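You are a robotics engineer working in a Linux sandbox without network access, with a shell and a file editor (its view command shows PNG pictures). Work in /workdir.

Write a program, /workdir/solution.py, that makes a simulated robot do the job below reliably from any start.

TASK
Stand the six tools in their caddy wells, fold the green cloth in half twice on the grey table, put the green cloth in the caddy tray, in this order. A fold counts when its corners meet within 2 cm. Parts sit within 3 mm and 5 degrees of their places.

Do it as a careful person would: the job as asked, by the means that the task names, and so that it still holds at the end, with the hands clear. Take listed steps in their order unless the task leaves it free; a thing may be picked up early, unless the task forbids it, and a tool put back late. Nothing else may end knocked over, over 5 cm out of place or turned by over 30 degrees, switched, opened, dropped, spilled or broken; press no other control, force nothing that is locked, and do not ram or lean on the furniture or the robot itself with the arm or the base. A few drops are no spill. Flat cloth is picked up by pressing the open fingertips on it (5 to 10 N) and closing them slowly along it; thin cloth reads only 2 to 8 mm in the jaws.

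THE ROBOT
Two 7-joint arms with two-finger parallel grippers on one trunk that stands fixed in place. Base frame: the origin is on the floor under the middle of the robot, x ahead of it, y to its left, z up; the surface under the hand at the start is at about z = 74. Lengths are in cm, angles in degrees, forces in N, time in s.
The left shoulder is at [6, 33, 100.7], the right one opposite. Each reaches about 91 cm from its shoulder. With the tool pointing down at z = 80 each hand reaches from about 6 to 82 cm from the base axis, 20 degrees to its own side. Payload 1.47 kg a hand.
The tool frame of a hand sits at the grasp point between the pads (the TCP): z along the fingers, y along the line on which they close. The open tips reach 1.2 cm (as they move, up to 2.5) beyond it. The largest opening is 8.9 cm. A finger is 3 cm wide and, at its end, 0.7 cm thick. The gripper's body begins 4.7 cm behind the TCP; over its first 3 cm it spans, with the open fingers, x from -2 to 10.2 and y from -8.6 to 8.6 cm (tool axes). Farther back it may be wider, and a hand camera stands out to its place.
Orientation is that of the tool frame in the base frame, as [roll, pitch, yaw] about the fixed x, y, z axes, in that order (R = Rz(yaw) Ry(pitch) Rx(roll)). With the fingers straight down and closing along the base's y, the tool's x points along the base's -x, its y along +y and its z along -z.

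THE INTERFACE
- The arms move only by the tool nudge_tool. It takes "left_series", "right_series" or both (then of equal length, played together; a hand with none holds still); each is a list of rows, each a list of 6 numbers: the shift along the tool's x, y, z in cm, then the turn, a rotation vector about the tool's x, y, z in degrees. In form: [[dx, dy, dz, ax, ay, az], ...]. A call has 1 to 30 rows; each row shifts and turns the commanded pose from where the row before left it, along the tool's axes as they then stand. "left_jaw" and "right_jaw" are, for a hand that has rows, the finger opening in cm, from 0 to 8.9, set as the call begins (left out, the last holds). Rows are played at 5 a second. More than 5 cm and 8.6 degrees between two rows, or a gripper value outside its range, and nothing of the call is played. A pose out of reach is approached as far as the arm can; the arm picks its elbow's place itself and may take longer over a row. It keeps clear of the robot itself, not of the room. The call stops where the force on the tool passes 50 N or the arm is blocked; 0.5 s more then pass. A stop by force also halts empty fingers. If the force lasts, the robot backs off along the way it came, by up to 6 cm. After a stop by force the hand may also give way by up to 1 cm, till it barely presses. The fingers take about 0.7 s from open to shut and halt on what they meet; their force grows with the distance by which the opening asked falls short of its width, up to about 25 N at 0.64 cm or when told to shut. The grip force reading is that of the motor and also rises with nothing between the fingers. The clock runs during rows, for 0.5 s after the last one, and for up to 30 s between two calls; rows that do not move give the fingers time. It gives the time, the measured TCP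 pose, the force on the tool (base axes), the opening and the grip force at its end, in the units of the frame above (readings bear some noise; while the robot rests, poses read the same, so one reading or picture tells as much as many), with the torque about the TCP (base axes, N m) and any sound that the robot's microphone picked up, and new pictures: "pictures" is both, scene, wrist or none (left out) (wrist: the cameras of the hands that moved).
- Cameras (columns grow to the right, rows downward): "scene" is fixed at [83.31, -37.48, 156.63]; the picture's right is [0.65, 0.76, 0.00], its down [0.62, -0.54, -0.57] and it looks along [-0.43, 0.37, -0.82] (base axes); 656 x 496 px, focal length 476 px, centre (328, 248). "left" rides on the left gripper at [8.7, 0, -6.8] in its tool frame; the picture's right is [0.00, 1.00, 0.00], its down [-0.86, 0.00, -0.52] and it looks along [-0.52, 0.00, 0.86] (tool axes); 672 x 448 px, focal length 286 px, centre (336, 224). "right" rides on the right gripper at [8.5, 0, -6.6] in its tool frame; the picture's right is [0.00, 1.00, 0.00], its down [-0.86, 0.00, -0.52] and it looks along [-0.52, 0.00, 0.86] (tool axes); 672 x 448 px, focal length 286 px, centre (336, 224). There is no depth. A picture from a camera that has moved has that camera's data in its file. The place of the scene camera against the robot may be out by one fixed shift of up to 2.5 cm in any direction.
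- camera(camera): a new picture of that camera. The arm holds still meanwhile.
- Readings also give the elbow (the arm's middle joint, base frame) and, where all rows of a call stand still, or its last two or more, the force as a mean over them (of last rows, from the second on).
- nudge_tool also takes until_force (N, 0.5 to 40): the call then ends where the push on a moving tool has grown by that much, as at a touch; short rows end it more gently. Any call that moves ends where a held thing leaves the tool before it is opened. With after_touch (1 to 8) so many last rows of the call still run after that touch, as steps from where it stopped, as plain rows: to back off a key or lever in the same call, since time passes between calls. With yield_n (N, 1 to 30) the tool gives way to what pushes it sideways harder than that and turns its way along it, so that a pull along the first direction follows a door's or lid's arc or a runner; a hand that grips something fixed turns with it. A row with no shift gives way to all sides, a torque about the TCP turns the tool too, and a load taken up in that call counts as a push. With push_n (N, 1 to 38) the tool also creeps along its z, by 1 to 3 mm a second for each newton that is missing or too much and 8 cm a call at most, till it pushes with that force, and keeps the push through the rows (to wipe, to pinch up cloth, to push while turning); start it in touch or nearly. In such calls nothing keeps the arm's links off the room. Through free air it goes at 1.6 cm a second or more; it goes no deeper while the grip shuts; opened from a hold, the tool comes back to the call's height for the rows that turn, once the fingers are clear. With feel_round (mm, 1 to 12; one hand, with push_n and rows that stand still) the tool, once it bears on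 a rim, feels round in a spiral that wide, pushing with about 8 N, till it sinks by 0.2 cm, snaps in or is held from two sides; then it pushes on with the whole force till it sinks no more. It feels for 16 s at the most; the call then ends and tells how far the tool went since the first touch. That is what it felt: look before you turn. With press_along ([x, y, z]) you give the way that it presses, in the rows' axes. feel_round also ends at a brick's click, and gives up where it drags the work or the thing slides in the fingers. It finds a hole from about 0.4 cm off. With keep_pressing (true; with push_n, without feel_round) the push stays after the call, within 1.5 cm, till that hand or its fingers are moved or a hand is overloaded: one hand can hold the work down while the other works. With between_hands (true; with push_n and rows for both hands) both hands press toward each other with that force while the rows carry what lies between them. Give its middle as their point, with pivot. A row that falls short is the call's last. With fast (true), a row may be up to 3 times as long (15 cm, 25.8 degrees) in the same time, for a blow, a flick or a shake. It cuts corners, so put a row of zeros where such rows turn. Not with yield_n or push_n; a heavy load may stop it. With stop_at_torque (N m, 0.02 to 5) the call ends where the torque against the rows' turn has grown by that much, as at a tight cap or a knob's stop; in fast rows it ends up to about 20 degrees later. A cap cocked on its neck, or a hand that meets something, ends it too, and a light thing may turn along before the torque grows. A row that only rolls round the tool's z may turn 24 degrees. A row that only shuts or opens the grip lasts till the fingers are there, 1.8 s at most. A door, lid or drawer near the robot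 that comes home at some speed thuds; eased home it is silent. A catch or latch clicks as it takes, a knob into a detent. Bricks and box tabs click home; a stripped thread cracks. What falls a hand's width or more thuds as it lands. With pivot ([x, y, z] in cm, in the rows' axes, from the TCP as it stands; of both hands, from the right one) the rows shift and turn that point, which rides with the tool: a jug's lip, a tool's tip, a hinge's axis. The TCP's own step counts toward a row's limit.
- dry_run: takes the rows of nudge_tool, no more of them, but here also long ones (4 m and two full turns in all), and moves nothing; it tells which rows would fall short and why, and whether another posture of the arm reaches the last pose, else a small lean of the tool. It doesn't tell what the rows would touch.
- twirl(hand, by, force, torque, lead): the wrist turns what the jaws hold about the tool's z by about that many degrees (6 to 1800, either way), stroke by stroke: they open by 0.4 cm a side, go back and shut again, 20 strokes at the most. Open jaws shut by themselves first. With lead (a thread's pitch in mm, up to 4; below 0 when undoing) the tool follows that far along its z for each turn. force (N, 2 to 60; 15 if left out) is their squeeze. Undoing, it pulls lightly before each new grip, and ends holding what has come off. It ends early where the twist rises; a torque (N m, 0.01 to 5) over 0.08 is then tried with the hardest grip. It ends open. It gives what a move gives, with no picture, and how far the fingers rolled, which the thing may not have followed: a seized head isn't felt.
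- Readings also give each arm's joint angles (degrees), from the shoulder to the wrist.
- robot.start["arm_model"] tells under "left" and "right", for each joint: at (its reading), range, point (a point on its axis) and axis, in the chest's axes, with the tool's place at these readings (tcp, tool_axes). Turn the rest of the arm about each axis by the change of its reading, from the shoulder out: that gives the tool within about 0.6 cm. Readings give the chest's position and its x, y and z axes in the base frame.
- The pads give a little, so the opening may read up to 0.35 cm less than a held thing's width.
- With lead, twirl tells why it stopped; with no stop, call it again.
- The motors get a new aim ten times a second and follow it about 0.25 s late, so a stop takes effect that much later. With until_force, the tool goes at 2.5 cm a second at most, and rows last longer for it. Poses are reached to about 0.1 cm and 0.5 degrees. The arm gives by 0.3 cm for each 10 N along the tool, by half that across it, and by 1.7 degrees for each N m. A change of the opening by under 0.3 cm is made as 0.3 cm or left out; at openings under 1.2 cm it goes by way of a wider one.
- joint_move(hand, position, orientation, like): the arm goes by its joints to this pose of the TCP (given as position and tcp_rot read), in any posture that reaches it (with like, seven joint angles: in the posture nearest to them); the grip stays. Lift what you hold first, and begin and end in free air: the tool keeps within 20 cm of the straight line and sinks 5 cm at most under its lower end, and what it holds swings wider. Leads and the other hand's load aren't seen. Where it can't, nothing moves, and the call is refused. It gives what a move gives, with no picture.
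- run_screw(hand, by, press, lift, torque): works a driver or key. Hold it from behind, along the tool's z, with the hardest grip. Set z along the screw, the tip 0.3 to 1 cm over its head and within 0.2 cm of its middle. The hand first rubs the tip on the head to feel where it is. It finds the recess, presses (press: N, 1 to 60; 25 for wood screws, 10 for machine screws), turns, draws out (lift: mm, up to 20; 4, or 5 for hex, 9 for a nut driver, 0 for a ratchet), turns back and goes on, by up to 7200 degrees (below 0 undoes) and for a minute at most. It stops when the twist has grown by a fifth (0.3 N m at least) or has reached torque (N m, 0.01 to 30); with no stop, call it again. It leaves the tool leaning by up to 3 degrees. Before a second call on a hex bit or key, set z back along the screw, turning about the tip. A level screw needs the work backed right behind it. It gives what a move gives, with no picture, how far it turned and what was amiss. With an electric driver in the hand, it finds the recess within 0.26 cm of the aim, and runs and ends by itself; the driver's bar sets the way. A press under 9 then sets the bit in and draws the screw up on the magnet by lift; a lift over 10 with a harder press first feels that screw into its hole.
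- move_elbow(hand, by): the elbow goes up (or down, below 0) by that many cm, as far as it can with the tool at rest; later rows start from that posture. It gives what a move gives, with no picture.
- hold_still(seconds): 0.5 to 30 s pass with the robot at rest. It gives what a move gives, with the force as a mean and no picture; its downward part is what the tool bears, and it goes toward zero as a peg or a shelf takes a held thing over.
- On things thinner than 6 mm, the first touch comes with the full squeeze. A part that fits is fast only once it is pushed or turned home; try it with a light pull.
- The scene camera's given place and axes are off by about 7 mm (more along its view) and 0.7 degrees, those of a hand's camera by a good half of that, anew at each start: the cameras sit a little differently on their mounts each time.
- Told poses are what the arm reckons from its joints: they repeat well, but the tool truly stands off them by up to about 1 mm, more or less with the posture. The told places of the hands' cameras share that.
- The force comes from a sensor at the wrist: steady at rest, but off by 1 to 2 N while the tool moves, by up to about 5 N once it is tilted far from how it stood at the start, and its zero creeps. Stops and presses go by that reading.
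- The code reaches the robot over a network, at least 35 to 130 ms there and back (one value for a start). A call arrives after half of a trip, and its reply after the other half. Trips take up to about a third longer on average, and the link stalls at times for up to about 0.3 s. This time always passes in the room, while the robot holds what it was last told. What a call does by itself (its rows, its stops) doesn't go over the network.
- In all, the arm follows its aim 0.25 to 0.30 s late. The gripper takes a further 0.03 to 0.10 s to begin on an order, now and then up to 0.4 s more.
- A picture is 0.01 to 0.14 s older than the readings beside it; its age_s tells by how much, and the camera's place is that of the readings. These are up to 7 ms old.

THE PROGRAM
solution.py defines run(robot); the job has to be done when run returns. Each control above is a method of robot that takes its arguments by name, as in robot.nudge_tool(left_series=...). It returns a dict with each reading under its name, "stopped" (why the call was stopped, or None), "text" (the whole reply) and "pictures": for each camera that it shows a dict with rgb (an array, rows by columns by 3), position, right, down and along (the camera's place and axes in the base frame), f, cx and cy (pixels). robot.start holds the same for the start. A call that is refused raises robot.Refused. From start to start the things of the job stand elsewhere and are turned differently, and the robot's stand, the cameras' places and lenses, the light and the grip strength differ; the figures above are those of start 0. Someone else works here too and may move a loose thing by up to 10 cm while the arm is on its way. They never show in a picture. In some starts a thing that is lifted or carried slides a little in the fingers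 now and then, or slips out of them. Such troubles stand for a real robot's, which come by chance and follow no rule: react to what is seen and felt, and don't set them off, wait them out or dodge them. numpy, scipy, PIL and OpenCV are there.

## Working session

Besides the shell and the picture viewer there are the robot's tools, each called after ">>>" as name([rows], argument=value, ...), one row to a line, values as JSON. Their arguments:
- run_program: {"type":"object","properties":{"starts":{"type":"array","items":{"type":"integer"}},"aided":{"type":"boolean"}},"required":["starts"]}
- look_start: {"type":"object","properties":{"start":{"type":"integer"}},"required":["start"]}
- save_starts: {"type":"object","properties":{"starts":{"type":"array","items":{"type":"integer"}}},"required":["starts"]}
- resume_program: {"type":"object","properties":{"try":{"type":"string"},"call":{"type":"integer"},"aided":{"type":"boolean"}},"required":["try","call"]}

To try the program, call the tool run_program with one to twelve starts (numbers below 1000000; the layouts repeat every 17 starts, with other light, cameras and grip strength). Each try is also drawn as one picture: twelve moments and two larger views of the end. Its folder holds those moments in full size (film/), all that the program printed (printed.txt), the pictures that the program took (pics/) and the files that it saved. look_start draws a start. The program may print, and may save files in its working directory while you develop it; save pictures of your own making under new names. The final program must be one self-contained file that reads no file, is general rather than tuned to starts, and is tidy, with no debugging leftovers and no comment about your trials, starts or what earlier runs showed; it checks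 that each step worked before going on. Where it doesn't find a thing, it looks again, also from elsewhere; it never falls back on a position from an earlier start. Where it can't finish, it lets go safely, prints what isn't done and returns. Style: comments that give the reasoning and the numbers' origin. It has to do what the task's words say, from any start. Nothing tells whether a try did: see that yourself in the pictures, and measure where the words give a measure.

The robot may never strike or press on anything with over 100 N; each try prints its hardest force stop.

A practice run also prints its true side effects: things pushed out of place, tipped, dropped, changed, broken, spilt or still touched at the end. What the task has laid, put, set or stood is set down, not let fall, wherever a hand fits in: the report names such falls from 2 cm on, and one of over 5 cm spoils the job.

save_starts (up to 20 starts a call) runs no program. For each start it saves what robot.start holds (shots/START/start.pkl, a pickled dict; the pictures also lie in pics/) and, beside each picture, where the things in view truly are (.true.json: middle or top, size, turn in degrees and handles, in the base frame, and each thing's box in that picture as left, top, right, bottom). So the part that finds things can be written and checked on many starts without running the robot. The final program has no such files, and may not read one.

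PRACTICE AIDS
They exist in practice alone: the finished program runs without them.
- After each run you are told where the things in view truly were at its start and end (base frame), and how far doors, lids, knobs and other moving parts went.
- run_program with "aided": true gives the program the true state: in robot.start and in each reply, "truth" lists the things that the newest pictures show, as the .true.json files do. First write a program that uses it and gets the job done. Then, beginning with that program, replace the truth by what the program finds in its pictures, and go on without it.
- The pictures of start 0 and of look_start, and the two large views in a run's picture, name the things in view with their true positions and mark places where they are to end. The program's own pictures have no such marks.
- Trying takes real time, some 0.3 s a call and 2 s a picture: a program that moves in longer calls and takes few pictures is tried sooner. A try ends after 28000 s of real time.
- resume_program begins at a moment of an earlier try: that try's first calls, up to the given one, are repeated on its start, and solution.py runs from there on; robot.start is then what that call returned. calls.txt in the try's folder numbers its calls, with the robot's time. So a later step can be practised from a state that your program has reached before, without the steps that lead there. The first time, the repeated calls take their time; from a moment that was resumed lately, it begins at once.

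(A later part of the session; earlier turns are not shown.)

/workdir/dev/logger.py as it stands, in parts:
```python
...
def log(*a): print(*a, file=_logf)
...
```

>>> run_program(starts=[0,2,3,6,7,8,10,12,13,14,15,16], aided=true)

```text
start 0: the program ran to its end; ended at 403 s after 164 calls; force stops 0; side effects: none; picture: runs/037_start0/film.png
truly, at the start (base frame, cm): putty pot middle [41.5, 10.2, 76.9], turned -91.0 degrees; lens fluid bottle middle [42.1, 17.2, 77.4], turned -91.0 degrees; air blower middle [32.6, 14.3, 79.8], turned -91.0 degrees; red lens brush middle [32.2, 20.8, 78.8], turned -91.0 degrees; screen spray middle [33.0, 7.6, 79.5], turned -91.0 degrees; swab tube middle [41.2, 22.5, 78.5], turned -91.0 degrees; green cloth middle [52.0, -23.1, 75.6], its own corners [[56.9, -13.6, 74.1], [49.6, -18.9, 74.1], [45.6, -36.6, 74.1], [61.5, -19.9, 74.1]], 27% lying open; grey table top [63.5, -37.2, 74.0], turned -90.0 degrees; caddy tray top [37.4, 14.8, 74.4], turned -91.0 degrees; cleaning caddy middle [42.4, 14.7, 75.2], turned -91.0 degrees; thumb nut middle [51.3, 44.2, 83.6], turned -90.0 degrees; scrap tray middle [53.5, 35.5, 75.2], turned -90.0 degrees; battery cell middle [51.3, 47.1, 78.1], turned -90.0 degrees; contact lid middle [51.3, 50.5, 82.2], turned -90.0 degrees; cell frame middle [51.3, 50.5, 81.0], turned -90.0 degrees; scorched cell middle [51.3, 49.4, 78.1], turned -90.0 degrees
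truly, at the end (base frame, cm): putty pot middle [41.5, 10.2, 76.9], turned -91.0 degrees; lens fluid bottle middle [42.1, 17.2, 77.4], turned -91.0 degrees; air blower middle [32.6, 14.3, 79.8], turned -91.0 degrees; red lens brush middle [32.2, 20.8, 78.8], turned -91.0 degrees; screen spray middle [33.0, 7.6, 79.5], turned -91.0 degrees; swab tube middle [41.2, 22.5, 78.5], turned -91.0 degrees; green cloth middle [58.4, -24.1, 74.6], its own corners [[54.2, -31.2, 74.2], [48.1, -30.8, 74.4], [48.5, -31.1, 74.1], [50.8, -28.8, 74.2]], 28% lying open; grey table top [63.5, -37.2, 74.0], turned -90.0 degrees; cleaning caddy middle [42.4, 14.7, 75.2], turned -91.0 degrees; thumb nut middle [51.3, 44.2, 83.6], turned -90.0 degrees; scrap tray middle [53.5, 35.5, 75.2], turned -90.0 degrees

start 2: the program ran to its end; ended at 357 s after 141 calls; force stops 0; side effects: none; picture: runs/037_start2/film.png
truly, at the start (base frame, cm): putty pot middle [38.2, 14.7, 76.9], turned 87.0 degrees; lens fluid bottle middle [37.2, 7.7, 77.4], turned 87.0 degrees; air blower middle [46.9, 10.1, 79.8], turned 87.0 degrees; red lens brush middle [47.0, 3.6, 78.8], turned 87.0 degrees; screen spray middle [46.8, 16.8, 79.5], turned 87.0 degrees; swab tube middle [37.9, 2.4, 78.5], turned 87.0 degrees; green cloth middle [44.5, -22.7, 75.7], its own corners [[51.0, -13.9, 74.2], [42.4, -20.2, 74.1], [34.7, -29.7, 74.1], [54.2, -20.1, 74.1]], 25% lying open; grey table top [58.5, -42.2, 74.0], turned -90.0 degrees; caddy tray top [42.1, 9.9, 74.4], turned 87.0 degrees; cleaning caddy middle [37.1, 10.2, 75.2], turned 87.0 degrees; thumb nut middle [46.3, 39.2, 83.6], turned -90.0 degrees; scrap tray middle [48.5, 30.5, 75.2], turned -90.0 degrees; contact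 lid middle [46.3, 45.5, 82.2], turned -90.0 degrees; battery cell middle [46.3, 42.1, 78.1], turned -90.0 degrees; cell frame middle [46.3, 45.5, 81.0], turned -90.0 degrees
truly, at the end (base frame, cm): putty pot middle [38.2, 14.7, 76.9], turned 87.0 degrees; lens fluid bottle middle [37.2, 7.7, 77.4], turned 87.0 degrees; air blower middle [46.9, 10.1, 79.8], turned 87.0 degrees; red lens brush middle [47.0, 3.6, 78.8], turned 87.0 degrees; screen spray middle [46.8, 16.8, 79.5], turned 87.0 degrees; swab tube middle [37.9, 2.4, 78.5], turned 87.0 degrees; green cloth middle [58.4, -24.4, 74.5], its own corners [[53.6, -31.2, 74.1], [50.2, -32.9, 74.6], [50.2, -33.5, 74.2], [51.1, -29.6, 74.1]], 29% lying open; grey table top [58.5, -42.2, 74.0], turned -90.0 degrees; caddy tray top [42.1, 9.9, 74.4], turned 87.0 degrees; cleaning caddy middle [37.1, 10.2, 75.2], turned 87.0 degrees; thumb nut middle [46.3, 39.2, 83.6], turned -90.0 degrees; scrap tray middle [48.5, 30.5, 75.2], turned -90.0 degrees; contact lid middle [46.3, 45.5, 82.2], turned -90.0 degrees; powerpack base middle [46.3, 45.5, 79.0], turned -90.0 degrees

start 3: the program ran to its end; ended at 375 s after 158 calls; force stops 0; side effects: none; picture: runs/037_start3/film.png
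truly, at the start (base frame, cm): putty pot middle [44.9, 8.7, 76.9], turned 94.0 degrees; lens fluid bottle middle [44.9, 1.7, 77.4], turned 94.0 degrees; air blower middle [54.1, 5.4, 79.8], turned 94.0 degrees; red lens brush middle [55.1, -1.0, 78.8], turned 94.0 degrees; screen spray middle [53.1, 12.1, 79.5], turned 94.0 degrees; swab tube middle [46.3, -3.5, 78.5], turned 94.0 degrees; green cloth middle [39.2, -26.8, 75.6], its own corners [[46.1, -18.1, 74.1], [37.2, -22.1, 74.1], [29.3, -36.1, 74.1], [47.8, -25.8, 74.2]], 25% lying open; grey table top [58.5, -42.2, 74.0], turned -90.0 degrees; caddy tray top [49.4, 4.6, 74.4], turned 94.0 degrees; cleaning caddy middle [44.4, 4.2, 75.2], turned 94.0 degrees; scrap tray middle [48.5, 30.5, 75.2], turned -90.0 degrees; thumb nut middle [46.3, 39.2, 83.6], turned -90.0 degrees; battery cell middle [46.3, 42.1, 78.1], turned -90.0 degrees; contact lid middle [46.3, 45.5, 82.2], turned -90.0 degrees; cell frame middle [46.3, 45.5, 81.0], turned -90.0 degrees; powerpack base middle [46.3, 45.5, 79.0], turned -90.0 degrees
truly, at the end (base frame, cm): putty pot middle [44.9, 8.7, 76.9], turned 94.0 degrees; lens fluid bottle middle [44.9, 1.7, 77.4], turned 94.0 degrees; air blower middle [54.1, 5.4, 79.8], turned 94.0 degrees; red lens brush middle [55.1, -1.0, 78.8], turned 94.0 degrees; screen spray middle [53.1, 12.1, 79.5], turned 94.0 degrees; swab tube middle [46.3, -3.5, 78.5], turned 94.0 degrees; green cloth middle [54.2, -22.5, 75.1], its own corners [[50.7, -27.1, 74.1], [47.6, -24.6, 75.0], [48.5, -25.2, 74.2], [48.5, -21.7, 74.3]], 25% lying open; grey table top [58.5, -42.2, 74.0], turned -90.0 degrees; caddy tray top [49.4, 4.6, 74.4], turned 94.0 degrees; cleaning caddy middle [44.4, 4.2,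 75.2], turned 94.0 degrees; scrap tray middle [48.5, 30.5, 75.2], turned -90.0 degrees

start 6: the program ran to its end; ended at 337 s after 139 calls; force stops 0; side effects: none; picture: runs/037_start6/film.png
truly, at the start (base frame, cm): putty pot middle [44.4, 12.8, 76.9], turned 122.0 degrees; lens fluid bottle middle [47.6, 6.6, 77.4], turned 122.0 degrees; air blower middle [54.1, 14.2, 79.8], turned 122.0 degrees; red lens brush middle [58.0, 8.9, 78.8], turned 122.0 degrees; screen spray middle [50.2, 19.6, 79.5], turned 122.0 degrees; swab tube middle [51.3, 2.6, 78.5], turned 122.0 degrees; green cloth middle [44.3, -29.9, 75.6], its own corners [[51.2, -20.2, 74.1], [43.2, -25.9, 74.1], [33.8, -39.2, 74.1], [49.8, -34.7, 74.1]], 24% lying open; grey table top [63.5, -42.2, 74.0], turned -90.0 degrees; caddy tray top [50.3, 11.2, 74.4], turned 122.0 degrees; cleaning caddy middle [46.1, 8.6, 75.2], turned 122.0 degrees; thumb nut middle [51.3, 39.2, 83.6], turned -90.0 degrees; scrap tray middle [53.5, 30.5, 75.2], turned -90.0 degrees; battery cell middle [51.3, 42.1, 78.1], turned -90.0 degrees; contact lid middle [51.3, 45.5, 82.2], turned -90.0 degrees; cell frame middle [51.3, 45.5, 81.0], turned -90.0 degrees; scorched cell middle [51.3, 44.4, 78.1], turned -90.0 degrees
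truly, at the end (base frame, cm): putty pot middle [44.4, 12.8, 76.9], turned 122.0 degrees; lens fluid bottle middle [47.6, 6.6, 77.4], turned 122.0 degrees; air blower middle [54.1, 14.2, 79.8], turned 122.0 degrees; red lens brush middle [58.0, 8.9, 78.8], turned 122.0 degrees; screen spray middle [50.2, 19.6, 79.5], turned 122.0 degrees; swab tube middle [51.3, 2.6, 78.5], turned 122.0 degrees; green cloth middle [53.8, -13.7, 75.2], its own corners [[50.0, -19.6, 74.1], [45.8, -22.7, 74.5], [47.4, -12.9, 74.1], [48.6, -9.2, 74.2]], 31% lying open; grey table top [63.5, -42.2, 74.0], turned -90.0 degrees; caddy tray top [50.3, 11.2, 74.4], turned 122.0 degrees; cleaning caddy middle [46.1, 8.6, 75.2], turned 122.0 degrees; scrap tray middle [53.5, 30.5, 75.2], turned -90.0 degrees

start 7: the program ran to its end; ended at 295 s after 111 calls; force stops 0; side effects: none; picture: runs/037_start7/film.png
truly, at the start (base frame, cm): putty pot middle [45.5, 17.9, 76.9], turned 88.0 degrees; lens fluid bottle middle [44.7, 10.9, 77.4], turned 88.0 degrees; air blower middle [54.3, 13.5, 79.8], turned 88.0 degrees; red lens brush middle [54.6, 7.0, 78.8], turned 88.0 degrees; screen spray middle [54.1, 20.2, 79.5], turned 88.0 degrees; swab tube middle [45.5, 5.5, 78.5], turned 88.0 degrees; green cloth middle [40.6, -21.8, 76.0], its own corners [[46.8, -15.1, 74.5], [37.4, -18.1, 74.1], [34.9, -33.4, 74.1], [48.5, -22.4, 74.1]], 22% lying open; grey table top [58.5, -32.2, 74.0], turned -90.0 degrees; caddy tray top [49.5, 13.2, 74.4], turned 88.0 degrees; cleaning caddy middle [44.5, 13.4, 75.2], turned 88.0 degrees; scrap tray middle [48.5, 40.5, 75.2], turned -90.0 degrees; thumb nut middle [46.3, 49.2, 83.6], turned -90.0 degrees; battery cell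 middle [46.3, 52.1, 78.1], turned -90.0 degrees; contact lid middle [46.3, 55.5, 82.2], turned -90.0 degrees; cell frame middle [46.3, 55.5, 81.0], turned -90.0 degrees
truly, at the end (base frame, cm): putty pot middle [45.5, 17.9, 76.9], turned 88.0 degrees; lens fluid bottle middle [44.7, 10.9, 77.4], turned 88.0 degrees; air blower middle [54.3, 13.5, 79.8], turned 88.0 degrees; red lens brush middle [54.6, 7.0, 78.8], turned 88.0 degrees; screen spray middle [54.1, 20.2, 79.5], turned 88.0 degrees; swab tube middle [45.5, 5.5, 78.5], turned 88.0 degrees; green cloth middle [45.2, -25.8, 74.3], its own corners [[60.3, -15.3, 74.1], [31.1, -11.4, 74.1], [29.4, -40.9, 74.2], [60.8, -41.5, 74.4]], 93% lying open; grey table top [58.5, -32.2, 74.0], turned -90.0 degrees; caddy tray top [49.5, 13.2, 74.4], turned 88.0 degrees; cleaning caddy middle [44.5, 13.4, 75.2], turned 88.0 degrees; scrap tray middle [48.5, 40.5, 75.2], turned -90.0 degrees; thumb nut middle [46.3, 49.2, 83.6], turned -90.0 degrees

start 8: the program ran to its end; ended at 322 s after 132 calls; force stops 0; side effects: none; picture: runs/037_start8/film.png
truly, at the start (base frame, cm): putty pot middle [45.4, 12.5, 76.9], turned 91.0 degrees; lens fluid bottle middle [45.1, 5.5, 77.4], turned 91.0 degrees; air blower middle [54.5, 8.7, 79.8], turned 91.0 degrees; red lens brush middle [55.1, 2.2, 78.8], turned 91.0 degrees; screen spray middle [53.8, 15.4, 79.5], turned 91.0 degrees; swab tube middle [46.2, 0.2, 78.5], turned 91.0 degrees; green cloth middle [42.6, -32.7, 75.7], its own corners [[46.6, -23.7, 74.1], [37.8, -29.6, 74.1], [32.4, -40.9, 74.1], [48.3, -34.6, 74.7]], 26% lying open; grey table top [58.5, -47.2, 74.0], turned -90.0 degrees; caddy tray top [49.7, 8.1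, 74.4], turned 91.0 degrees; cleaning caddy middle [44.7, 8.0, 75.2], turned 91.0 degrees; thumb nut middle [46.3, 34.2, 83.6], turned -90.0 degrees; scrap tray middle [48.5, 25.5, 75.2], turned -90.0 degrees; contact lid middle [46.3, 40.5, 82.2], turned -90.0 degrees; cell frame middle [46.3, 40.5, 81.0], turned -90.0 degrees; powerpack base middle [46.3, 40.5, 79.0], turned -90.0 degrees; thumb nut middle [46.3, 46.8, 83.6], turned -90.0 degrees
truly, at the end (base frame, cm): putty pot middle [45.4, 12.5, 76.9], turned 91.0 degrees; lens fluid bottle middle [45.1, 5.5, 77.4], turned 91.0 degrees; air blower middle [54.5, 8.7, 79.8], turned 91.0 degrees; red lens brush middle [55.1, 2.2, 78.8], turned 91.0 degrees; screen spray middle [53.8, 15.4, 79.5], turned 91.0 degrees; swab tube middle [46.2, 0.2, 78.5], turned 91.0 degrees; green cloth middle [57.4, -26.1, 74.5], its own corners [[51.5, -33.7, 74.1], [51.2, -32.6, 75.6], [49.3, -33.9, 74.3], [49.2, -32.7, 74.1]], 26% lying open; grey table top [58.5, -47.2, 74.0], turned -90.0 degrees; caddy tray top [49.7, 8.1, 74.4], turned 91.0 degrees; cleaning caddy middle [44.7, 8.0, 75.2], turned 91.0 degrees; thumb nut middle [46.3, 34.2, 83.6], turned -90.0 degrees; scrap tray middle [48.5, 25.5, 75.2], turned -90.0 degrees; contact lid middle [46.3, 40.5, 82.2], turned -90.0 degrees; cell frame middle [46.3, 40.5, 81.0], turned -90.0 degrees; thumb nut middle [46.3, 46.8, 83.6], turned -90.0 degrees; powerpack base middle [46.3, 40.5, 79.0], turned -90.0 degrees

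start 10: the program ran to its end; ended at 503 s after 212 calls; force stops 0; side effects: none; picture: runs/037_start10/film.png
truly, at the start (base frame, cm): putty pot middle [42.8, 1.6, 76.9], turned -78.0 degrees; lens fluid bottle middle [41.8, 8.6, 77.4], turned -78.0 degrees; air blower middle [33.2, 3.6, 79.8], turned -78.0 degrees; red lens brush middle [31.3, 9.8, 78.8], turned -78.0 degrees; screen spray middle [35.1, -2.8, 79.5], turned -78.0 degrees; swab tube middle [39.7, 13.5, 78.5], turned -78.0 degrees; green cloth middle [41.6, -29.6, 75.9], its own corners [[47.8, -20.5, 74.1], [38.5, -25.6, 74.1], [31.4, -38.1, 74.1], [44.3, -30.0, 74.2]], 21% lying open; grey table top [58.5, -42.2, 74.0], turned -90.0 degrees; caddy tray top [37.8, 5.1, 74.4], turned -78.0 degrees; cleaning caddy middle [42.7, 6.2, 75.2], turned -78.0 degrees; thumb nut middle [46.3, 39.2, 83.6], turned -90.0 degrees; scrap tray middle [48.5, 30.5, 75.2], turned -90.0 degrees; orange t-shirt middle [83.7, -42.9, 78.4], its own corners (two of the hem, then the upper outer ends) [[74.3, -43.7, 74.3], [84.7, -41.1, 74.2], [75.6, -55.8, 75.2], [76.8, -37.0, 74.1]], the middle of its top edge [94.7, -46.1, 74.5], 12% lying open
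truly, at the end (base frame, cm): putty pot middle [42.8, 1.6, 76.9], turned -78.0 degrees; lens fluid bottle middle [41.8, 8.6, 77.4], turned -78.0 degrees; air blower middle [33.2, 3.6, 79.8], turned -78.0 degrees; red lens brush middle [31.3, 9.8, 78.8], turned -78.0 degrees; screen spray middle [35.1, -2.8, 79.5], turned -78.0 degrees; swab tube middle [39.7, 13.5, 78.5], turned -78.0 degrees; green cloth middle [52.8, -16.2, 75.1], its own corners [[43.1, -16.6, 74.5], [43.7, -14.4, 74.1], [46.0, -24.5, 74.2], [52.3, -24.4, 74.9]], 32% lying open; grey table top [58.5, -42.2, 74.0], turned -90.0 degrees; caddy tray top [37.8, 5.1, 74.4], turned -78.0 degrees; cleaning caddy middle [42.7, 6.2, 75.2], turned -78.0 degrees

start 12: the program ran to its end; ended at 298 s after 117 calls; force stops 0; side effects: none; picture: runs/037_start12/film.png
truly, at the start (base frame, cm): putty pot middle [45.7, 4.8, 76.9], turned 11.0 degrees; lens fluid bottle middle [38.8, 3.9, 77.4], turned 11.0 degrees; air blower middle [43.6, -4.8, 79.8], turned 11.0 degrees; red lens brush middle [37.3, -6.6, 78.8], turned 11.0 degrees; screen spray middle [50.0, -3.0, 79.5], turned 11.0 degrees; swab tube middle [33.8, 1.9, 78.5], turned 11.0 degrees; green cloth middle [50.1, -30.1, 75.6], its own corners [[53.5, -19.9, 74.1], [48.6, -26.8, 74.1], [41.5, -42.5, 74.1], [57.3, -30.8, 74.1]], 21% lying open; grey table top [63.5, -42.2, 74.0], turned -90.0 degrees; caddy tray top [42.1, -0.2, 74.4], turned 11.0 degrees; cleaning caddy middle [41.1, 4.7, 75.2], turned 11.0 degrees; scrap tray middle [53.5, 30.5, 75.2], turned -90.0 degrees; thumb nut middle [51.3, 39.2, 83.6], turned -90.0 degrees; battery cell middle [51.3, 42.1, 78.1], turned -90.0 degrees; contact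 lid middle [51.3, 45.5, 82.2], turned -90.0 degrees; cell frame middle [51.3, 45.5, 81.0], turned -90.0 degrees
truly, at the end (base frame, cm): putty pot middle [45.7, 4.8, 76.9], turned 11.0 degrees; lens fluid bottle middle [38.8, 3.9, 77.4], turned 11.0 degrees; air blower middle [43.6, -4.8, 79.8], turned 11.0 degrees; red lens brush middle [37.3, -6.6, 78.8], turned 11.0 degrees; screen spray middle [50.0, -3.0, 79.5], turned 11.0 degrees; swab tube middle [33.8, 1.9, 78.5], turned 11.0 degrees; green cloth middle [41.6, -29.3, 74.3], its own corners [[25.9, -44.7, 74.1], [28.0, -14.6, 74.4], [54.4, -14.5, 74.1], [57.3, -44.4, 74.1]], 89% lying open; grey table top [63.5, -42.2, 74.0], turned -90.0 degrees; caddy tray top [42.1, -0.2, 74.4], turned 11.0 degrees; cleaning caddy middle [41.1, 4.7, 75.2], turned 11.0 degrees; thumb nut middle [51.3, 39.2, 83.6], turned -90.0 degrees; scrap tray middle [53.5, 30.5, 75.2], turned -90.0 degrees; contact lid middle [51.3, 45.5, 82.2], turned -90.0 degrees; cell frame middle [51.3, 45.5, 81.0], turned -90.0 degrees

start 13: the program ran to its end; ended at 356 s after 153 calls; force stops 0; side effects: none; picture: runs/037_start13/film.png
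truly, at the start (base frame, cm): putty pot middle [37.7, 6.9, 76.9], turned 159.0 degrees; lens fluid bottle middle [44.1, 3.9, 77.4], turned 159.0 degrees; air blower middle [44.8, 13.8, 79.8], turned 159.0 degrees; red lens brush middle [51.0, 11.9, 78.8], turned 159.0 degrees; screen spray middle [38.3, 15.8, 79.5], turned 159.0 degrees; swab tube middle [49.4, 2.9, 78.5], turned 159.0 degrees; green cloth middle [34.7, -22.5, 75.9], its own corners [[43.0, -15.4, 74.5], [32.5, -19.7, 74.1], [26.1, -32.0, 74.1], [43.0, -21.2, 74.1]], 23% lying open; grey table top [58.5, -42.2, 74.0], turned -90.0 degrees; caddy tray top [43.5, 9.2, 74.4], turned 159.0 degrees; cleaning caddy middle [41.6, 4.5, 75.2], turned 159.0 degrees; thumb nut middle [46.3, 39.2, 83.6], turned -90.0 degrees; scrap tray middle [48.5, 30.5, 75.2], turned -90.0 degrees; contact lid middle [46.3, 45.5, 82.2], turned -90.0 degrees; cell frame middle [46.3, 45.5, 81.0], turned -90.0 degrees; powerpack base middle [46.3, 45.5, 79.0], turned -90.0 degrees
truly, at the end (base frame, cm): putty pot middle [37.7, 6.9, 76.9], turned 159.0 degrees; lens fluid bottle middle [44.1, 3.9, 77.4], turned 159.0 degrees; swab tube middle [49.4, 2.9, 78.5], turned 159.0 degrees; green cloth middle [57.2, -31.2, 74.6], its own corners [[56.8, -41.8, 74.7], [49.5, -38.0, 74.1], [49.7, -39.5, 74.8], [51.8, -39.8, 74.6]], 28% lying open; grey table top [58.5, -42.2, 74.0], turned -90.0 degrees; caddy tray top [43.5, 9.2, 74.4], turned 159.0 degrees; cleaning caddy middle [41.6, 4.5, 75.2], turned 159.0 degrees; orange t-shirt middle [83.7, -42.9, 78.4], its own corners (two of the hem, then the upper outer ends) [[74.3, -43.7, 74.3], [84.7, -41.1, 74.2], [75.6, -55.8, 75.2], [76.8, -37.0, 74.1]], the middle of its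 top edge [94.7, -46.1, 74.5], 12% lying open

start 14: the program ran to its end; ended at 207 s after 92 calls; force stops 0; side effects: none; picture: runs/037_start14/film.png
truly, at the start (base frame, cm): putty pot middle [39.5, 12.1, 76.9], turned -164.0 degrees; lens fluid bottle middle [46.3, 13.6, 77.4], turned -164.0 degrees; air blower middle [40.8, 21.9, 79.8], turned -164.0 degrees; red lens brush middle [46.9, 24.2, 78.8], turned -164.0 degrees; screen spray middle [34.5, 19.5, 79.5], turned -164.0 degrees; swab tube middle [51.1, 16.0, 78.5], turned -164.0 degrees; green cloth middle [43.7, -20.4, 75.6], its own corners [[49.2, -10.2, 74.1], [41.9, -16.1, 74.1], [33.0, -29.9, 74.1], [48.7, -23.2, 74.4]], 26% lying open; grey table top [63.5, -37.2, 74.0], turned -90.0 degrees; caddy tray top [42.6, 17.4, 74.4], turned -164.0 degrees; thumb nut middle [51.3, 44.2, 83.6], turned -90.0 degrees; cleaning caddy middle [44.0, 12.6, 75.2], turned -164.0 degrees; scrap tray middle [53.5, 35.5, 75.2], turned -90.0 degrees; contact lid middle [51.3, 50.5, 82.2], turned -90.0 degrees; battery cell middle [51.3, 47.1, 78.1], turned -90.0 degrees; cell frame middle [51.3, 50.5, 81.0], turned -90.0 degrees; scorched cell middle [51.3, 49.4, 78.1], turned -90.0 degrees
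truly, at the end (base frame, cm): putty pot middle [39.5, 12.1, 76.9], turned -164.0 degrees; lens fluid bottle middle [46.3, 13.6, 77.4], turned -164.0 degrees; air blower middle [40.8, 21.9, 79.8], turned -164.0 degrees; red lens brush middle [46.9, 24.2, 78.8], turned -164.0 degrees; screen spray middle [34.5, 19.5, 79.5], turned -164.0 degrees; swab tube middle [51.1, 16.0, 78.5], turned -164.0 degrees; green cloth middle [27.7, -24.7, 74.4], its own corners [[27.0, -11.4, 75.6], [42.8, -24.7, 74.8], [25.6, -45.5, 74.3], [32.3, -17.9, 74.2]], 46% lying open; grey table top [63.5, -37.2, 74.0], turned -90.0 degrees; caddy tray top [42.6, 17.4, 74.4], turned -164.0 degrees; cleaning caddy middle [44.0, 12.6, 75.2], turned -164.0 degrees; thumb nut middle [51.3, 44.2, 83.6], turned -90.0 degrees; scrap tray middle [53.5, 35.5, 75.2], turned -90.0 degrees

start 15: the program ran to its end; ended at 405 s after 164 calls; force stops 0; side effects: none; picture: runs/037_start15/film.png
truly, at the start (base frame, cm): putty pot middle [38.6, 13.5, 76.9], turned -125.0 degrees; lens fluid bottle middle [43.1, 18.9, 77.4], turned -125.0 degrees; air blower middle [33.5, 21.9, 79.8], turned -125.0 degrees; red lens brush middle [36.9, 27.5, 78.8], turned -125.0 degrees; screen spray middle [30.1, 16.1, 79.5], turned -125.0 degrees; swab tube middle [45.3, 23.8, 78.5], turned -125.0 degrees; green cloth middle [43.9, -19.5, 75.5], its own corners [[51.0, -10.1, 74.1], [42.5, -16.4, 74.1], [33.3, -31.0, 74.1], [53.4, -23.3, 74.1]], 27% lying open; grey table top [58.5, -32.2, 74.0], turned -90.0 degrees; caddy tray top [37.8, 19.5, 74.4], turned -125.0 degrees; thumb nut middle [46.3, 49.2, 83.6], turned -90.0 degrees; cleaning caddy middle [41.9, 16.7, 75.2],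 turned -125.0 degrees; scrap tray middle [48.5, 40.5, 75.2], turned -90.0 degrees; battery cell middle [46.3, 52.1, 78.1], turned -90.0 degrees; contact lid middle [46.3, 55.5, 82.2], turned -90.0 degrees; cell frame middle [46.3, 55.5, 81.0], turned -90.0 degrees; powerpack base middle [46.3, 55.5, 79.0], turned -90.0 degrees
truly, at the end (base frame, cm): putty pot middle [38.6, 13.5, 76.9], turned -125.0 degrees; lens fluid bottle middle [43.1, 18.9, 77.4], turned -125.0 degrees; air blower middle [33.5, 21.9, 79.8], turned -125.0 degrees; red lens brush middle [36.9, 27.5, 78.8], turned -125.0 degrees; screen spray middle [30.1, 16.1, 79.5], turned -125.0 degrees; swab tube middle [45.3, 23.8, 78.5], turned -125.0 degrees; green cloth middle [48.0, -10.3, 75.3], its own corners [[47.7, -16.5, 74.1], [45.9, -20.0, 75.1], [36.6, -8.2, 74.1], [41.9, -4.3, 74.1]], 29% lying open; grey table top [58.5, -32.2, 74.0], turned -90.0 degrees; caddy tray top [37.8, 19.5, 74.4], turned -125.0 degrees; thumb nut middle [46.3, 49.2, 83.6], turned -90.0 degrees; contact lid middle [46.3, 55.5, 82.2], turned -90.0 degrees; cell frame middle [46.3, 55.5, 81.0], turned -90.0 degrees; thumb nut middle [46.3, 61.8, 83.6], turned -90.0 degrees; battery cell middle [46.3, 52.1, 78.1], turned -90.0 degrees; powerpack base middle [46.3, 55.5, 79.0], turned -90.0 degrees; scrap tray middle [48.5, 40.5, 75.2], turned -90.0 degrees

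start 16: the program ran to its end; ended at 410 s after 167 calls; force stops 0; side effects: none; picture: runs/037_start16/film.png
truly, at the start (base frame, cm): putty pot middle [42.4, 9.6, 76.9], turned -129.0 degrees; lens fluid bottle middle [47.1, 14.7, 77.4], turned -129.0 degrees; air blower middle [37.8, 18.3, 79.8], turned -129.0 degrees; red lens brush middle [41.5, 23.7, 78.8], turned -129.0 degrees; screen spray middle [34.0, 12.8, 79.5], turned -129.0 degrees; swab tube middle [49.6, 19.5, 78.5], turned -129.0 degrees; green cloth middle [47.5, -25.3, 75.9], its own corners [[53.0, -15.9, 74.1], [44.0, -21.2, 74.1], [37.8, -35.0, 74.1], [50.9, -25.6, 74.1]], 20% lying open; grey table top [63.5, -37.2, 74.0], turned -90.0 degrees; caddy tray top [41.9, 15.7, 74.4], turned -129.0 degrees; cleaning caddy middle [45.8, 12.6, 75.2], turned -129.0 degrees; thumb nut middle [51.3, 44.2, 83.6], turned -90.0 degrees; scrap tray middle [53.5, 35.5, 75.2], turned -90.0 degrees; battery cell middle [51.3, 47.1, 78.1], turned -90.0 degrees; contact lid middle [51.3, 50.5, 82.2], turned -90.0 degrees; cell frame middle [51.3, 50.5, 81.0], turned -90.0 degrees; scorched cell middle [51.3, 49.4, 78.1], turned -90.0 degrees
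truly, at the end (base frame, cm): putty pot middle [42.4, 9.6, 76.9], turned -129.0 degrees; lens fluid bottle middle [47.1, 14.7, 77.4], turned -129.0 degrees; air blower middle [37.8, 18.3, 79.8], turned -129.0 degrees; red lens brush middle [41.5, 23.7, 78.8], turned -129.0 degrees; screen spray middle [34.0, 12.8, 79.5], turned -129.0 degrees; swab tube middle [49.6, 19.5, 78.5], turned -129.0 degrees; green cloth middle [57.5, -25.6, 74.5], its own corners [[48.7, -33.1, 74.1], [50.1, -34.6, 74.2], [49.9, -32.4, 74.5], [52.6, -32.9, 74.2]], 28% lying open; grey table top [63.5, -37.2, 74.0], turned -90.0 degrees; caddy tray top [41.9, 15.7, 74.4], turned -129.0 degrees; cleaning caddy middle [45.8, 12.6, 75.2], turned -129.0 degrees; thumb nut middle [51.3, 44.2, 83.6], turned -90.0 degrees; scrap tray middle [53.5, 35.5, 75.2], turned -90.0 degrees
```

```bash
cd /workdir; cat > dev/s3.sh <<'E'
for d in runs/$1_*; do echo "--- ${d#runs/}: $(grep '== spread' $d/log.txt | awk '{printf "%s ",$3}') $(grep '  ears' $d/log.txt | tail -1 | cut -c7-)"; grep -E '^\*\*|SETBACK|GRIP 4.5' $d/log.txt | grep -v 'hang.*MEET' | sed -E 's/^\*\* //; s/ +/ /g; s/\[ /[/g; s/ \]/]/g' | awk '{printf "%s%s", $0, (/^(aim|GRIP| GRIP|slide|gaps|moved)/?" | ":"\n")}'; echo; done | grep -v '^$'
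E
bash dev/s3.sh 037
```

```text
--- 037_start0: 260 485 939 985   A0.4/0.6 B0.1/0.3 C0.7/0.5 D0.6/0.2
 GRIP 4.5 10 0.36 | aim1 -0.1 -0.0 |  GRIP 4.5 8 0.27 0.27 | fold1 16.1 31.8 A(0.1 0.1 0.2) B(0.2 0.1 0.5) 101
slide 6.0 [-0.1 -1.6] [-0.1 -1.6] | fold1 16.1 31.7 A(0.1 0.0 0.2) B(0.3 0.1 0.5) 109
slide 6.0 [-0.2 -1.5] [-0.2 -1.6] | fold1 16.1 31.8 A(0.1 0.0 0.1) B(0.3 0.2 0.5) 117
aim strip -0.1 8.4 | gaps 0.27 0.48 127 | hang (14.0 -1.5) (14.6 -1.2) (14.6 1.0) (13.4 1.3) 129
laid A(-0.0 -0.9 0.7) D(0.2 -1.1 0.5) C(-0.2 1.1 0.7) B(-1.5 1.4 0.0) max 3.1 g 0.27 0.44 130
fold2 A(-0.0 -0.9 0.7) D(0.2 -1.1 0.5) C(-0.2 1.1 0.7) B(-1.5 1.4 0.0) max 3.1 g 1.48 8.87 136
slide 6.0 [-0.2 0.9] | moved (-0.2 0.8) (0.0 0.6) (0.0 0.6) (0.0 0.6) | slid A(-0.2 -0.7 0.7) D(0.2 -1.2 0.4) C(-0.2 1.1 0.6) B(-1.5 1.4 0.0) max 3.1 g 1.48 8.87 143
hang (10.7 6.4) (12.9 5.1) (14.7 6.7) (14.9 6.2) 0.36 150
flipped B(1.4 0.9 0.2) C(1.1 1.2 0.0) D(-1.1 -1.1 0.2) A(-4.7 1.2 0.3) max 6.1 g 1.48 8.84 157
slide 3.0 [-1.6 -0.8] | moved (-1.1 -0.7) (-1.2 -0.7) (-1.2 -0.7) (-1.1 -0.7) | slid B(1.5 0.8 0.3) C(1.1 1.1 0.0) D(-1.1 -1.2 0.1) A(-4.6 1.2 0.1) max 6.1 g 1.48 8.87 164
--- 037_start10: 207 628 933 957 960 976   A0.1/0.0 B0.4/0.4 C0.6/0.6 D2.5/1.3
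 GRIP 4.5 10 0.69 | aim1 0.9 0.2 |  GRIP 4.5 8 0.26 0.26 | fold1 16.2 31.5 D(-1.6 -1.0 0.2) C(-0.2 0.1 0.2) 137
slide 6.0 [1.1 0.9] [1. 0.] | fold1 16.1 31.8 D(-1.5 -1.1 0.2) C(-0.1 0.0 0.2) 145
slide 6.0 [1. 0.9] [0.9 0.1] | fold1 16.0 31.8 D(-1.5 -1.1 0.2) C(-0.2 0.0 0.1) 153
aim flat -0.2 9.5 | gaps 0.82 0.26 163 | gaps 0.4 0.26 175 | hang (12.4 -1.5) (14.3 -0.0) (14.7 -0.3) (14.0 -0.3) 177
laid D(-1.2 -1.2 0.6) A(-0.1 0.2 1.0) B(0.1 -0.2 0.0) C(-1.1 0.3 0.0) max 1.8 g 0.40 0.26 178
fold2 D(-1.2 -1.2 0.6) A(-0.1 0.2 1.0) B(0.1 -0.2 0.0) C(-1.1 0.3 0.0) max 1.8 g 1.49 8.84 184
slide 6.0 [1. 1.2] | moved (1.0 1.1) (1.0 1.1) (1.0 1.1) (1.0 1.1) | slid D(-1.2 -1.2 0.6) A(-0.1 0.2 1.0) B(0.1 -0.2 0.0) C(-1.1 0.3 0.0) max 1.8 g 1.49 8.88 191
hang (9.1 6.5) (17.1 2.2) (17.9 1.6) (14.7 6.5) 0.89 198
flipped C(-1.9 9.3 0.0) B(0.1 -1.0 0.0) A(-0.1 1.0 0.4) D(-9.2 8.1 0.8) max 13.1 g 1.49 8.88 205
slide 3.0 [1.7 -9.3] | moved (1.9 -8.8) (2.1 -8.6) (3.0 -8.4) (2.9 -7.7) | slid C(-2.5 9.0 0.1) B(-0.3 -1.1 0.0) A(0.3 1.1 0.4) D(-8.8 8.9 0.8) max 13.2 g 1.49 8.88 212
--- 037_start12: 203 449 569 870 855 901   A0.3/0.6 B1.9/1.9 C2.8/1.0 D0.4/0.5
 GRIP 4.5 10 0.33 |  GRIP 4.5 10 0.24 | 
--- 037_start13: 233 367 980   A0.3/0.1 B1.2/0.9 C0.4/0.5 D0.2/0.5
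 GRIP 4.5 10 0.0 | aim1 -0.3 0.2 |  GRIP 4.5 8 0.24 0.24 | fold1 16.0 31.6 A(0.3 0.6 1.9) D(0.4 -0.1 0.3) 78
slide 1.5 [-0.6 -0.5] [-0.4 0.] | fold1 16.1 31.6 A(0.4 0.6 1.9) D(0.5 0.0 0.3) 86
slide 1.5 [-0.7 -0.5] [-0.5 -0.1] | fold1 16.1 31.6 A(0.4 0.6 1.9) D(0.4 0.0 0.3) 94
aim flat -0.4 1.9 | gaps 0.95 0.27 104 | gaps 0.44 0.27 116 | hang (14.2 -0.6) (16.2 -5.5) (16.8 -5.9) (14.0 -0.9) 118
laid A(-2.0 5.2 0.6) B(-0.1 -0.6 1.5) C(0.0 0.6 0.2) D(-3.1 4.9 0.0) max 6.4 g 0.41 0.27 119
fold2 A(-2.2 4.9 0.7) B(-0.1 -0.6 1.5) C(0.1 0.6 0.2) D(-3.0 5.0 0.1) max 6.5 g 1.53 8.84 125
slide 6.0 [2. -4.9] | moved (2.2 -4.8) (1.9 -4.8) (2.4 -5.5) (2.2 -4.8) | slid A(-2.1 5.2 0.4) B(-0.4 -0.2 1.4) C(0.4 0.2 0.0) D(-3.0 5.4 0.1) max 6.3 g 1.53 8.87 132
hang (8.0 8.9) (12.6 5.4) (12.9 7.3) (11.3 6.6) 0.71 139
flipped D(-1.8 0.5 0.7) C(0.0 0.8 0.8) B(-0.0 -0.8 0.0) A(-6.8 2.4 0.6) max 8.2 g 1.53 8.87 146
slide 1.2 [1.6 -0.5] | moved (1.6 -0.3) (1.8 -0.9) (1.7 -0.9) (2.1 -0.2) | slid D(-1.9 1.0 0.5) C(0.1 0.8 0.7) B(-0.1 -0.8 0.0) A(-6.4 3.0 0.6) max 8.3 g 1.53 8.84 153
--- 037_start14: 259 449 448 448 448 448  
 GRIP 4.5 10 0.17 | SETBACK a hand doesn't get to the cloth
SETBACK a hand doesn't get to the cloth
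SETBACK a hand doesn't get to the cloth
SETBACK a hand doesn't get to the cloth
--- 037_start15: 263 552 929 987   A0.5/0.5 B0.5/0.1 C0.5/0.3 D0.4/0.2
aim1 0.1 0.5 |  GRIP 4.5 8 0.35 0.25 | fold1 16.4 32.0 A(-1.5 0.6 0.4) B(-1.3 -2.9 1.0) 86
slide 6.0 [0.3 -0.1] [0.9 2.5] | fold1 16.2 31.9 A(-1.4 0.7 0.3) B(-1.6 -2.8 0.9) 94
slide 6.0 [0.3 -0.1] [0.8 2.5] | fold1 16.2 31.9 A(-1.3 0.7 0.3) B(-1.9 -2.6 0.9) 102
aim plain -0.0 3.7 | gaps 0.45 0.95 112 | gaps 0.45 0.93 124 | hang (13.1 1.0) (17.4 -12.4) (17.4 -8.6) (14.0 0.5) 126
laid A(-4.9 13.6 0.2) D(2.9 -2.4 0.0) C(-3.0 2.3 0.0) B(-4.5 12.0 0.0) max 17.8 g 0.45 0.28 127
fold2 A(-5.3 13.7 0.3) D(3.0 -2.3 0.0) C(-2.9 2.3 0.0) B(-4.3 12.1 0.0) max 18.0 g 1.48 8.88 133
slide 1.2 [5.1 -13.7] | moved (6.4 -14.2) (0.3 -15.8) (2.2 -13.7) (5.8 -14.1) | slid A(-0.2 14.2 0.2) D(2.0 -3.4 0.0) C(-2.0 3.4 0.0) B(0.2 12.8 0.0) max 17.7 g 1.48 8.88 142
hang (11.9 3.6) (17.8 -4.1) (17.8 -0.8) (14.2 5.7) 0.8 149
flipped B(-1.5 16.1 1.0) C(2.9 1.6 0.0) D(-2.9 -1.6 0.0) A(-4.2 12.1 0.0) max 18.2 g 1.48 8.88 156
slide 1.2 [1.3 -16.2] | moved (1.3 -16.2) (2.4 -13.5) (1.9 -14.2) (1.2 -15.7) | slid B(-2.3 13.8 1.0) C(3.1 1.9 0.0) D(-3.1 -2.0 0.0) A(-5.1 10.2 0.0) max 16.2 g 1.48 8.85 164
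--- 037_start16: 193 750 959 921 985   A0.3/0.3 B0.5/0.4 C0.4/0.5 D1.0/0.9
aim1 0.5 0.3 |  GRIP 4.5 8 0.29 0.24 | fold1 16.9 31.9 D(-1.4 -2.2 0.3) C(-0.6 -2.5 0.1) 104
slide 3.0 [0.9 2.3] [0.9 2.5] | fold1 16.9 32.0 D(-1.4 -2.1 0.3) C(-0.7 -2.4 0.1) 112
slide 3.0 [1. 2.2] [1. 2.4] | fold1 16.9 32.0 D(-1.4 -2.0 0.3) C(-0.7 -2.4 0.1) 120
aim plain 0.0 6.0 | gaps 0.29 0.29 130 | hang (12.6 -0.5) (16.1 0.4) (13.2 2.3) (13.5 -0.3) 132
laid D(-0.4 -2.2 0.4) A(1.7 -0.8 0.0) B(-1.7 0.8 0.0) C(-1.7 -1.6 0.0) max 3.7 g 0.29 0.29 133
fold2 D(-0.6 -2.4 0.4) A(1.5 -1.1 0.0) B(-1.5 1.1 0.1) C(-1.5 -1.2 0.0) max 3.7 g 1.49 8.83 139
slide 3.0 [0.4 2.4] | moved (0.3 2.4) (0.3 2.4) (0.3 2.3) (0.4 2.3) | slid D(-0.6 -2.4 0.4) A(1.5 -1.1 0.0) B(-1.5 1.0 0.1) C(-1.4 -1.3 0.0) max 3.7 g 1.49 8.88 146
hang (10.1 4.7) (13.6 5.4) (12.5 6.9) (12.5 4.7) 0.91 153
flipped C(-0.5 -1.4 0.4) B(-0.6 0.7 0.2) A(0.6 -0.7 0.0) D(-3.3 -0.9 0.1) max 3.9 g 1.49 8.88 160
slide 3.0 [0.3 1.4] | moved (0.3 1.3) (0.3 1.4) (0.4 1.3) (0.4 1.3) | slid C(-0.6 -1.5 0.4) B(-0.7 0.8 0.1) A(0.7 -0.8 0.0) D(-3.2 -1.0 0.1) max 3.9 g 1.49 8.88 167
--- 037_start2: 238 512 974   A0.2/0.1 B0.0/0.1 C0.1/0.1 D0.2/0.2
aim1 0.4 0.6 |  GRIP 4.5 8 0.6 0.39 | fold1 16.1 31.7 A(0.9 0.2 0.4) B(0.7 0.1 0.6) 67
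slide 3.0 [-0.8 -0.2] [-0.8 -0.1] | fold1 16.0 31.8 A(0.8 0.2 0.4) B(0.6 0.2 0.6) 75
slide 3.0 [-0.7 -0.2] [-0.7 -0.2] | fold1 16.0 31.9 A(0.8 0.3 0.4) B(0.6 0.2 0.6) 83
aim plain -0.1 5.8 | gaps 0.0 0.83 93 | gaps 0.36 0.36 105 | hang (12.6 1.1) (14.1 -0.3) (13.9 4.0) (11.9 3.9) 106
laid A(-1.1 -0.3 1.0) D(0.1 -1.8 0.5) C(-0.1 1.9 0.5) B(-2.8 3.0 0.0) max 5.6 g 0.36 0.36 107
fold2 A(-1.2 -0.4 1.0) D(-0.1 -1.9 0.6) C(0.1 1.9 0.4) B(-2.3 3.2 0.0) max 5.7 g 1.43 8.89 113
slide 3.0 [1. 0.4] | moved (0.8 0.2) (0.9 0.2) (0.9 0.2) (0.9 0.2) | slid A(-1.3 -0.3 1.0) D(-0.1 -1.9 0.6) C(0.1 1.9 0.4) B(-2.3 3.3 0.0) max 5.7 g 1.43 8.89 120
hang (9.9 8.0) (11.9 6.7) (12.4 9.8) (13.2 6.1) 0.39 127
flipped B(0.4 1.4 0.6) C(0.3 2.0 0.0) D(-0.3 -2.0 0.0) A(-2.9 -0.4 0.0) max 4.1 g 1.43 8.89 134
slide 1.2 [-0.6 -1.4] | moved (-0.5 -1.4) (-0.4 -1.4) (-0.5 -1.3) (-0.5 -1.3) | slid B(0.4 1.3 0.5) C(0.3 1.9 0.1) D(-0.3 -1.9 0.0) A(-2.9 -0.4 0.0) max 4.1 g 1.43 8.89 141
--- 037_start3: 242 529 540 982   A0.4/0.5 B0.2/0.1 C0.4/0.2 D0.2/0.2
aim1 0.3 0.3 |  GRIP 4.5 8 0.71 0.24 | fold1 16.0 31.8 A(0.7 -0.1 0.1) B(0.5 0.3 0.8) 83
slide 3.0 [-0.6 0.] [-0.5 -0.3] | fold1 16.0 32.0 A(0.8 0.0 0.1) B(0.5 0.3 0.9) 91
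slide 3.0 [-0.6 -0.] [-0.6 -0.3] | fold1 16.0 32.0 A(0.7 0.1 0.1) B(0.4 0.3 0.8) 99
aim plain -0.1 6.2 | gaps 0.13 0.43 109 | gaps 0.56 0.43 121 | hang (14.3 -0.1) (14.7 -0.4) (14.7 3.0) (13.0 4.1) 123
laid A(0.1 -1.1 0.6) D(0.1 -1.5 0.5) C(-0.1 1.5 0.7) B(-1.8 2.4 0.0) max 4.4 g 0.32 0.41 124
fold2 A(0.1 -1.1 0.7) D(0.1 -1.4 0.5) C(-0.1 1.4 0.7) B(-1.8 2.4 0.0) max 4.3 g 1.53 8.88 130
slide 6.0 [-0.4 1.1] | moved (-0.4 1.0) (-0.3 0.9) (-0.5 1.0) (-0.6 0.9) | slid A(0.1 -1.0 0.6) D(0.2 -1.5 0.4) C(-0.2 1.5 0.6) B(-2.0 2.3 0.0) max 4.4 g 1.53 8.83 137
hang (11.4 5.7) (17.7 3.0) (17.1 6.4) (13.5 7.9) 0.71 144
flipped B(1.0 1.8 1.4) C(-0.3 1.8 0.0) D(0.3 -1.8 0.3) A(-2.5 3.6 0.0) max 5.9 g 1.53 8.88 151
slide 1.2 [-1.2 -1.7] | moved (-1.1 -2.2) (-0.7 -1.6) (-1.0 -1.6) (-0.9 -1.6) | slid B(0.8 1.2 0.9) C(-0.2 1.8 0.1) D(0.2 -1.8 0.2) A(-2.5 3.7 0.0) max 5.8 g 1.53 8.88 158
--- 037_start6: 228 493 968   A0.9/0.5 B0.9/0.6 C0.4/0.2 D0.4/0.3
 GRIP 4.5 10 0.29 | aim1 0.3 0.6 |  GRIP 4.5 8 0.43 0.25 | fold1 16.0 31.9 A(0.4 0.4 1.0) B(0.7 0.0 0.8) 75
slide 6.0 [-0.7 -1.8] [-0.7 -1.6] | fold1 16.0 31.9 A(0.4 0.4 1.0) B(0.8 0.0 0.9) 83
slide 6.0 [-0.7 -1.9] [-0.7 -1.6] | fold1 16.0 31.8 A(0.4 0.3 1.0) B(0.7 0.0 0.9) 91
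aim strip -0.4 7.1 | gaps 0.29 0.36 101 | hang (13.6 -1.2) (14.7 -1.9) (14.4 1.8) (12.8 1.9) 103
laid A(-0.6 -1.0 1.4) D(0.4 -1.9 0.6) C(-0.5 1.9 0.9) B(-2.5 2.4 0.0) max 5.2 g 0.29 0.32 104
fold2 A(-0.6 -1.1 1.4) D(0.4 -1.9 0.6) C(-0.5 1.9 0.8) B(-2.5 2.4 0.0) max 5.3 g 1.48 8.89 110
slide 6.0 [0.4 1.1] | moved (0.4 0.9) (0.4 0.9) (0.4 0.9) (0.4 0.9) | slid A(-0.5 -1.0 1.5) D(0.5 -1.9 0.6) C(-0.4 1.9 0.8) B(-2.4 2.4 0.0) max 5.3 g 1.48 8.89 117
hang (11.9 4.5) (17.6 1.5) (17.3 5.5) (14.1 8.7) 0.83 124
flipped B(-2.0 12.5 0.0) C(-0.3 2.0 0.0) D(0.3 -2.0 0.1) A(-4.9 8.8 0.0) max 14.5 g 1.48 8.86 131
slide 6.0 [1.8 -12.5] | moved (2.9 -11.8) (0.9 -11.1) (-0.6 -10.8) (2.1 -11.2) | slid B(0.8 11.6 0.4) C(0.4 1.8 0.0) D(-0.4 -1.9 0.1) A(-3.0 8.6 0.0) max 13.8 g 1.48 8.89 139
--- 037_start7: 214 465 840 901 920 941   A3.1/0.5 B2.6/1.6 C0.3/0.3 D0.0/0.1
--- 037_start8: 250 609 828 986   A0.5/0.1 B0.2/0.0 C0.2/0.3 D0.1/0.3
aim1 0.6 0.4 |  GRIP 4.5 8 0.24 0.28 | fold1 16.1 31.6 A(0.1 -0.2 0.9) B(0.3 0.1 0.3) 85
aim flat 0.1 7.4 | gaps 0.49 0.38 95 | hang (14.2 0.9) (14.6 0.6) (14.4 1.6) (12.5 1.0) 97
laid A(0.2 -0.4 1.2) D(0.4 -0.5 0.1) C(-0.4 0.4 0.1) B(-3.9 -0.2 0.0) max 4.3 g 0.32 0.38 98
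fold2 A(-0.5 0.0 1.3) D(0.3 -0.5 0.2) C(-0.3 0.4 0.1) B(-3.8 -0.2 0.0) max 4.1 g 1.50 8.86 104
slide 1.2 [1. -0.] | moved (0.9 -0.2) (1.0 -0.2) (1.0 -0.2) (0.9 0.0) | slid A(-0.6 0.1 1.4) D(0.3 -0.4 0.2) C(-0.3 0.5 0.0) B(-3.9 -0.0 0.0) max 4.2 g 1.50 8.89 111
hang (10.0 7.7) (12.0 6.9) (11.7 7.9) (9.2 5.8) 0.38 118
flipped B(-2.0 -0.8 1.5) C(-0.0 0.6 0.2) D(0.0 -0.6 0.0) A(-2.2 0.3 0.0) max 2.7 g 1.50 8.89 125
slide 1.2 [1.8 0.8] | moved (1.8 0.7) (1.8 0.6) (1.8 0.6) (1.8 0.7) | slid B(-2.0 -0.7 1.5) C(-0.0 0.6 0.2) D(0.0 -0.6 0.0) A(-2.2 0.4 0.0) max 2.6 g 1.50 8.89 132
```

```bash
cd /workdir; python3 dev/show.py 4 0.7 037_start0:117:r 037_start0:127:l 037_start2:83:r 037_start2:105:l 037_start3:99:r 037_start3:121:l 037_start6:91:r 037_start6:101:l 037_start8:85:r 037_start8:95:l 037_start13:116:lr 037_start15:124:lr 037_start16:130:l 037_start10:175:l; grep -A12 "aim strip" runs/037_start6/log.txt | cut -c1-260
```

```text
16
** aim strip -0.4 7.1
  #92 nudge w383 t228.0 left_jaw=4.5 right_jaw=4.5  | l [36.94, -17.55, 87.99, 181.35, 28.09, 0.85] 16 F[0.1, -0.3, 0.0] g4.54 0.1 j7 94.2 | r [55.76, -29.45, 87.85, -179.1, -0.2, 0.2] 16 F[0.0, -0.6, -0.1] g4.57 0.0 j7 24.9
  #93 nudge w385 t230.4   | l [36.7, -29.59, 76.96, 180.88, 27.9, 0.33] 9 F[0.3, -0.2, -0.1] g4.54 0.3 j7 96.9 | r [50.75, -29.38, 77.08, -179.0, 0.2, -0.1] 9 F[-0.3, -0.6, 0.0] g4.57 0.0 j7 33.3
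  #94 nudge w389 t232.7 until_force=3 TOUCH | l [36.7, -29.57, 74.69, 180.9, 27.9, 0.44] 8 F[0.0, -0.1, 0.3] g4.54 0.4 j7 98.1 | r [50.86, -29.44, 74.16, -179.1, 0.2, -0.1] 8 F[0.1, -0.7, 1.1] g4.57 0.3 j7 36.7
  #95 nudge w392 t233.7 push_n=8  | l [36.86, -29.67, 74.65, 180.95, 27.9, 0.28] 2 F[-1.6, 0.7, 7.1] g4.57 1.3 j7 97.9 | r [50.81, -29.43, 74.08, -179.0, 0.3, -0.09] 2 F[-0.6, -0.6, 6.6] g4.57 0.5 j7 36.7
  #96 nudge w396 t235.2 push_n=8 left_jaw=3.75 right_jaw=3.75  | l [37.03, -29.74, 74.73, 181.02, 28.1, 0.23] 1 F[-1.2, 0.6, 8.2] g3.6 1.4 j7 98.0 | r [50.92, -29.53, 74.17, -179.0, -0.0, 0.1] 1 F[-0.3, -1.1, 8.5] g3.64 1.8 j7 36.2
  #97 nudge w398 t236.2 push_n=8 left_jaw=3.0 right_jaw=3.0  | l [37.13, -29.73, 74.77, 181.03, 27.9, 0.22] 1 F[-0.7, 0.9, 8.5] g2.95 1.7 j7 97.6 | r [50.93, -29.5, 74.22, -179.1, 0.2, -0.1] 1 F[0.7, -1.7, 8.0] g2.99 1.3 j7 36.4
  #98 nudge w401 t237.2 push_n=8 left_jaw=2.25 right_jaw=2.25  | l [37.13, -29.75, 74.8, 181.02, 28.3, 0.23] 1 F[-0.5, 1.0, 9.3] g2.2 1.8 j7 98.0 | r [50.95, -29.47, 74.24, -179.0, 0.3, -0.09] 1 F[-0.3, -1.0, 9.0] g2.23 1.4 j7 36.6
  #99 nudge w407 t238.2 push_n=8 left_jaw=1.5 right_jaw=1.5  | l [37.17, -29.74, 74.8, 181.12, 28.1, 0.28] 1 F[0.0, 1.2, 9.3] g1.51 3.3 j7 97.9 | r [50.94, -29.49, 74.24, -179.0, -0.0, 0.0] 1 F[-0.2, -1.4, 8.6] g1.51 3.1 j7 36.2
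  #100 nudge w425 t243.8 push_n=8 left_jaw=0.0 right_jaw=0.0  | l [37.27, -29.75, 74.79, 181.3, 28.2, 0.27] 1 F[0.5, -0.5, 8.6] g0.5 3.2 j7 98.0 | r [50.89, -29.47, 74.24, -179.0, 0.2, -0.1] 1 F[0.2, -1.1, 8.2] g0.61 3.3 j7 36.5
  #101 nudge w430 t245.4   | l [36.51, -29.31, 75.34, 180.62, 27.69, 0.76] 2 F[0.1, -0.2, -0.7] g0.29 28.6 j7 97.3 | r [50.66, -29.42, 75.04, -179.1, -0.1, -0.0] 2 F[-0.1, -0.6, -0.4] g0.36 27.8 j7 35.6
      cloth [[49.7, -15.9, 75.2], [51.4, -42.6, 74.7], [51.5, -43.5, 74.4], [49.4, -15.9, 74.1]] 0.45 76.6
** gaps 0.29 0.36 101
```

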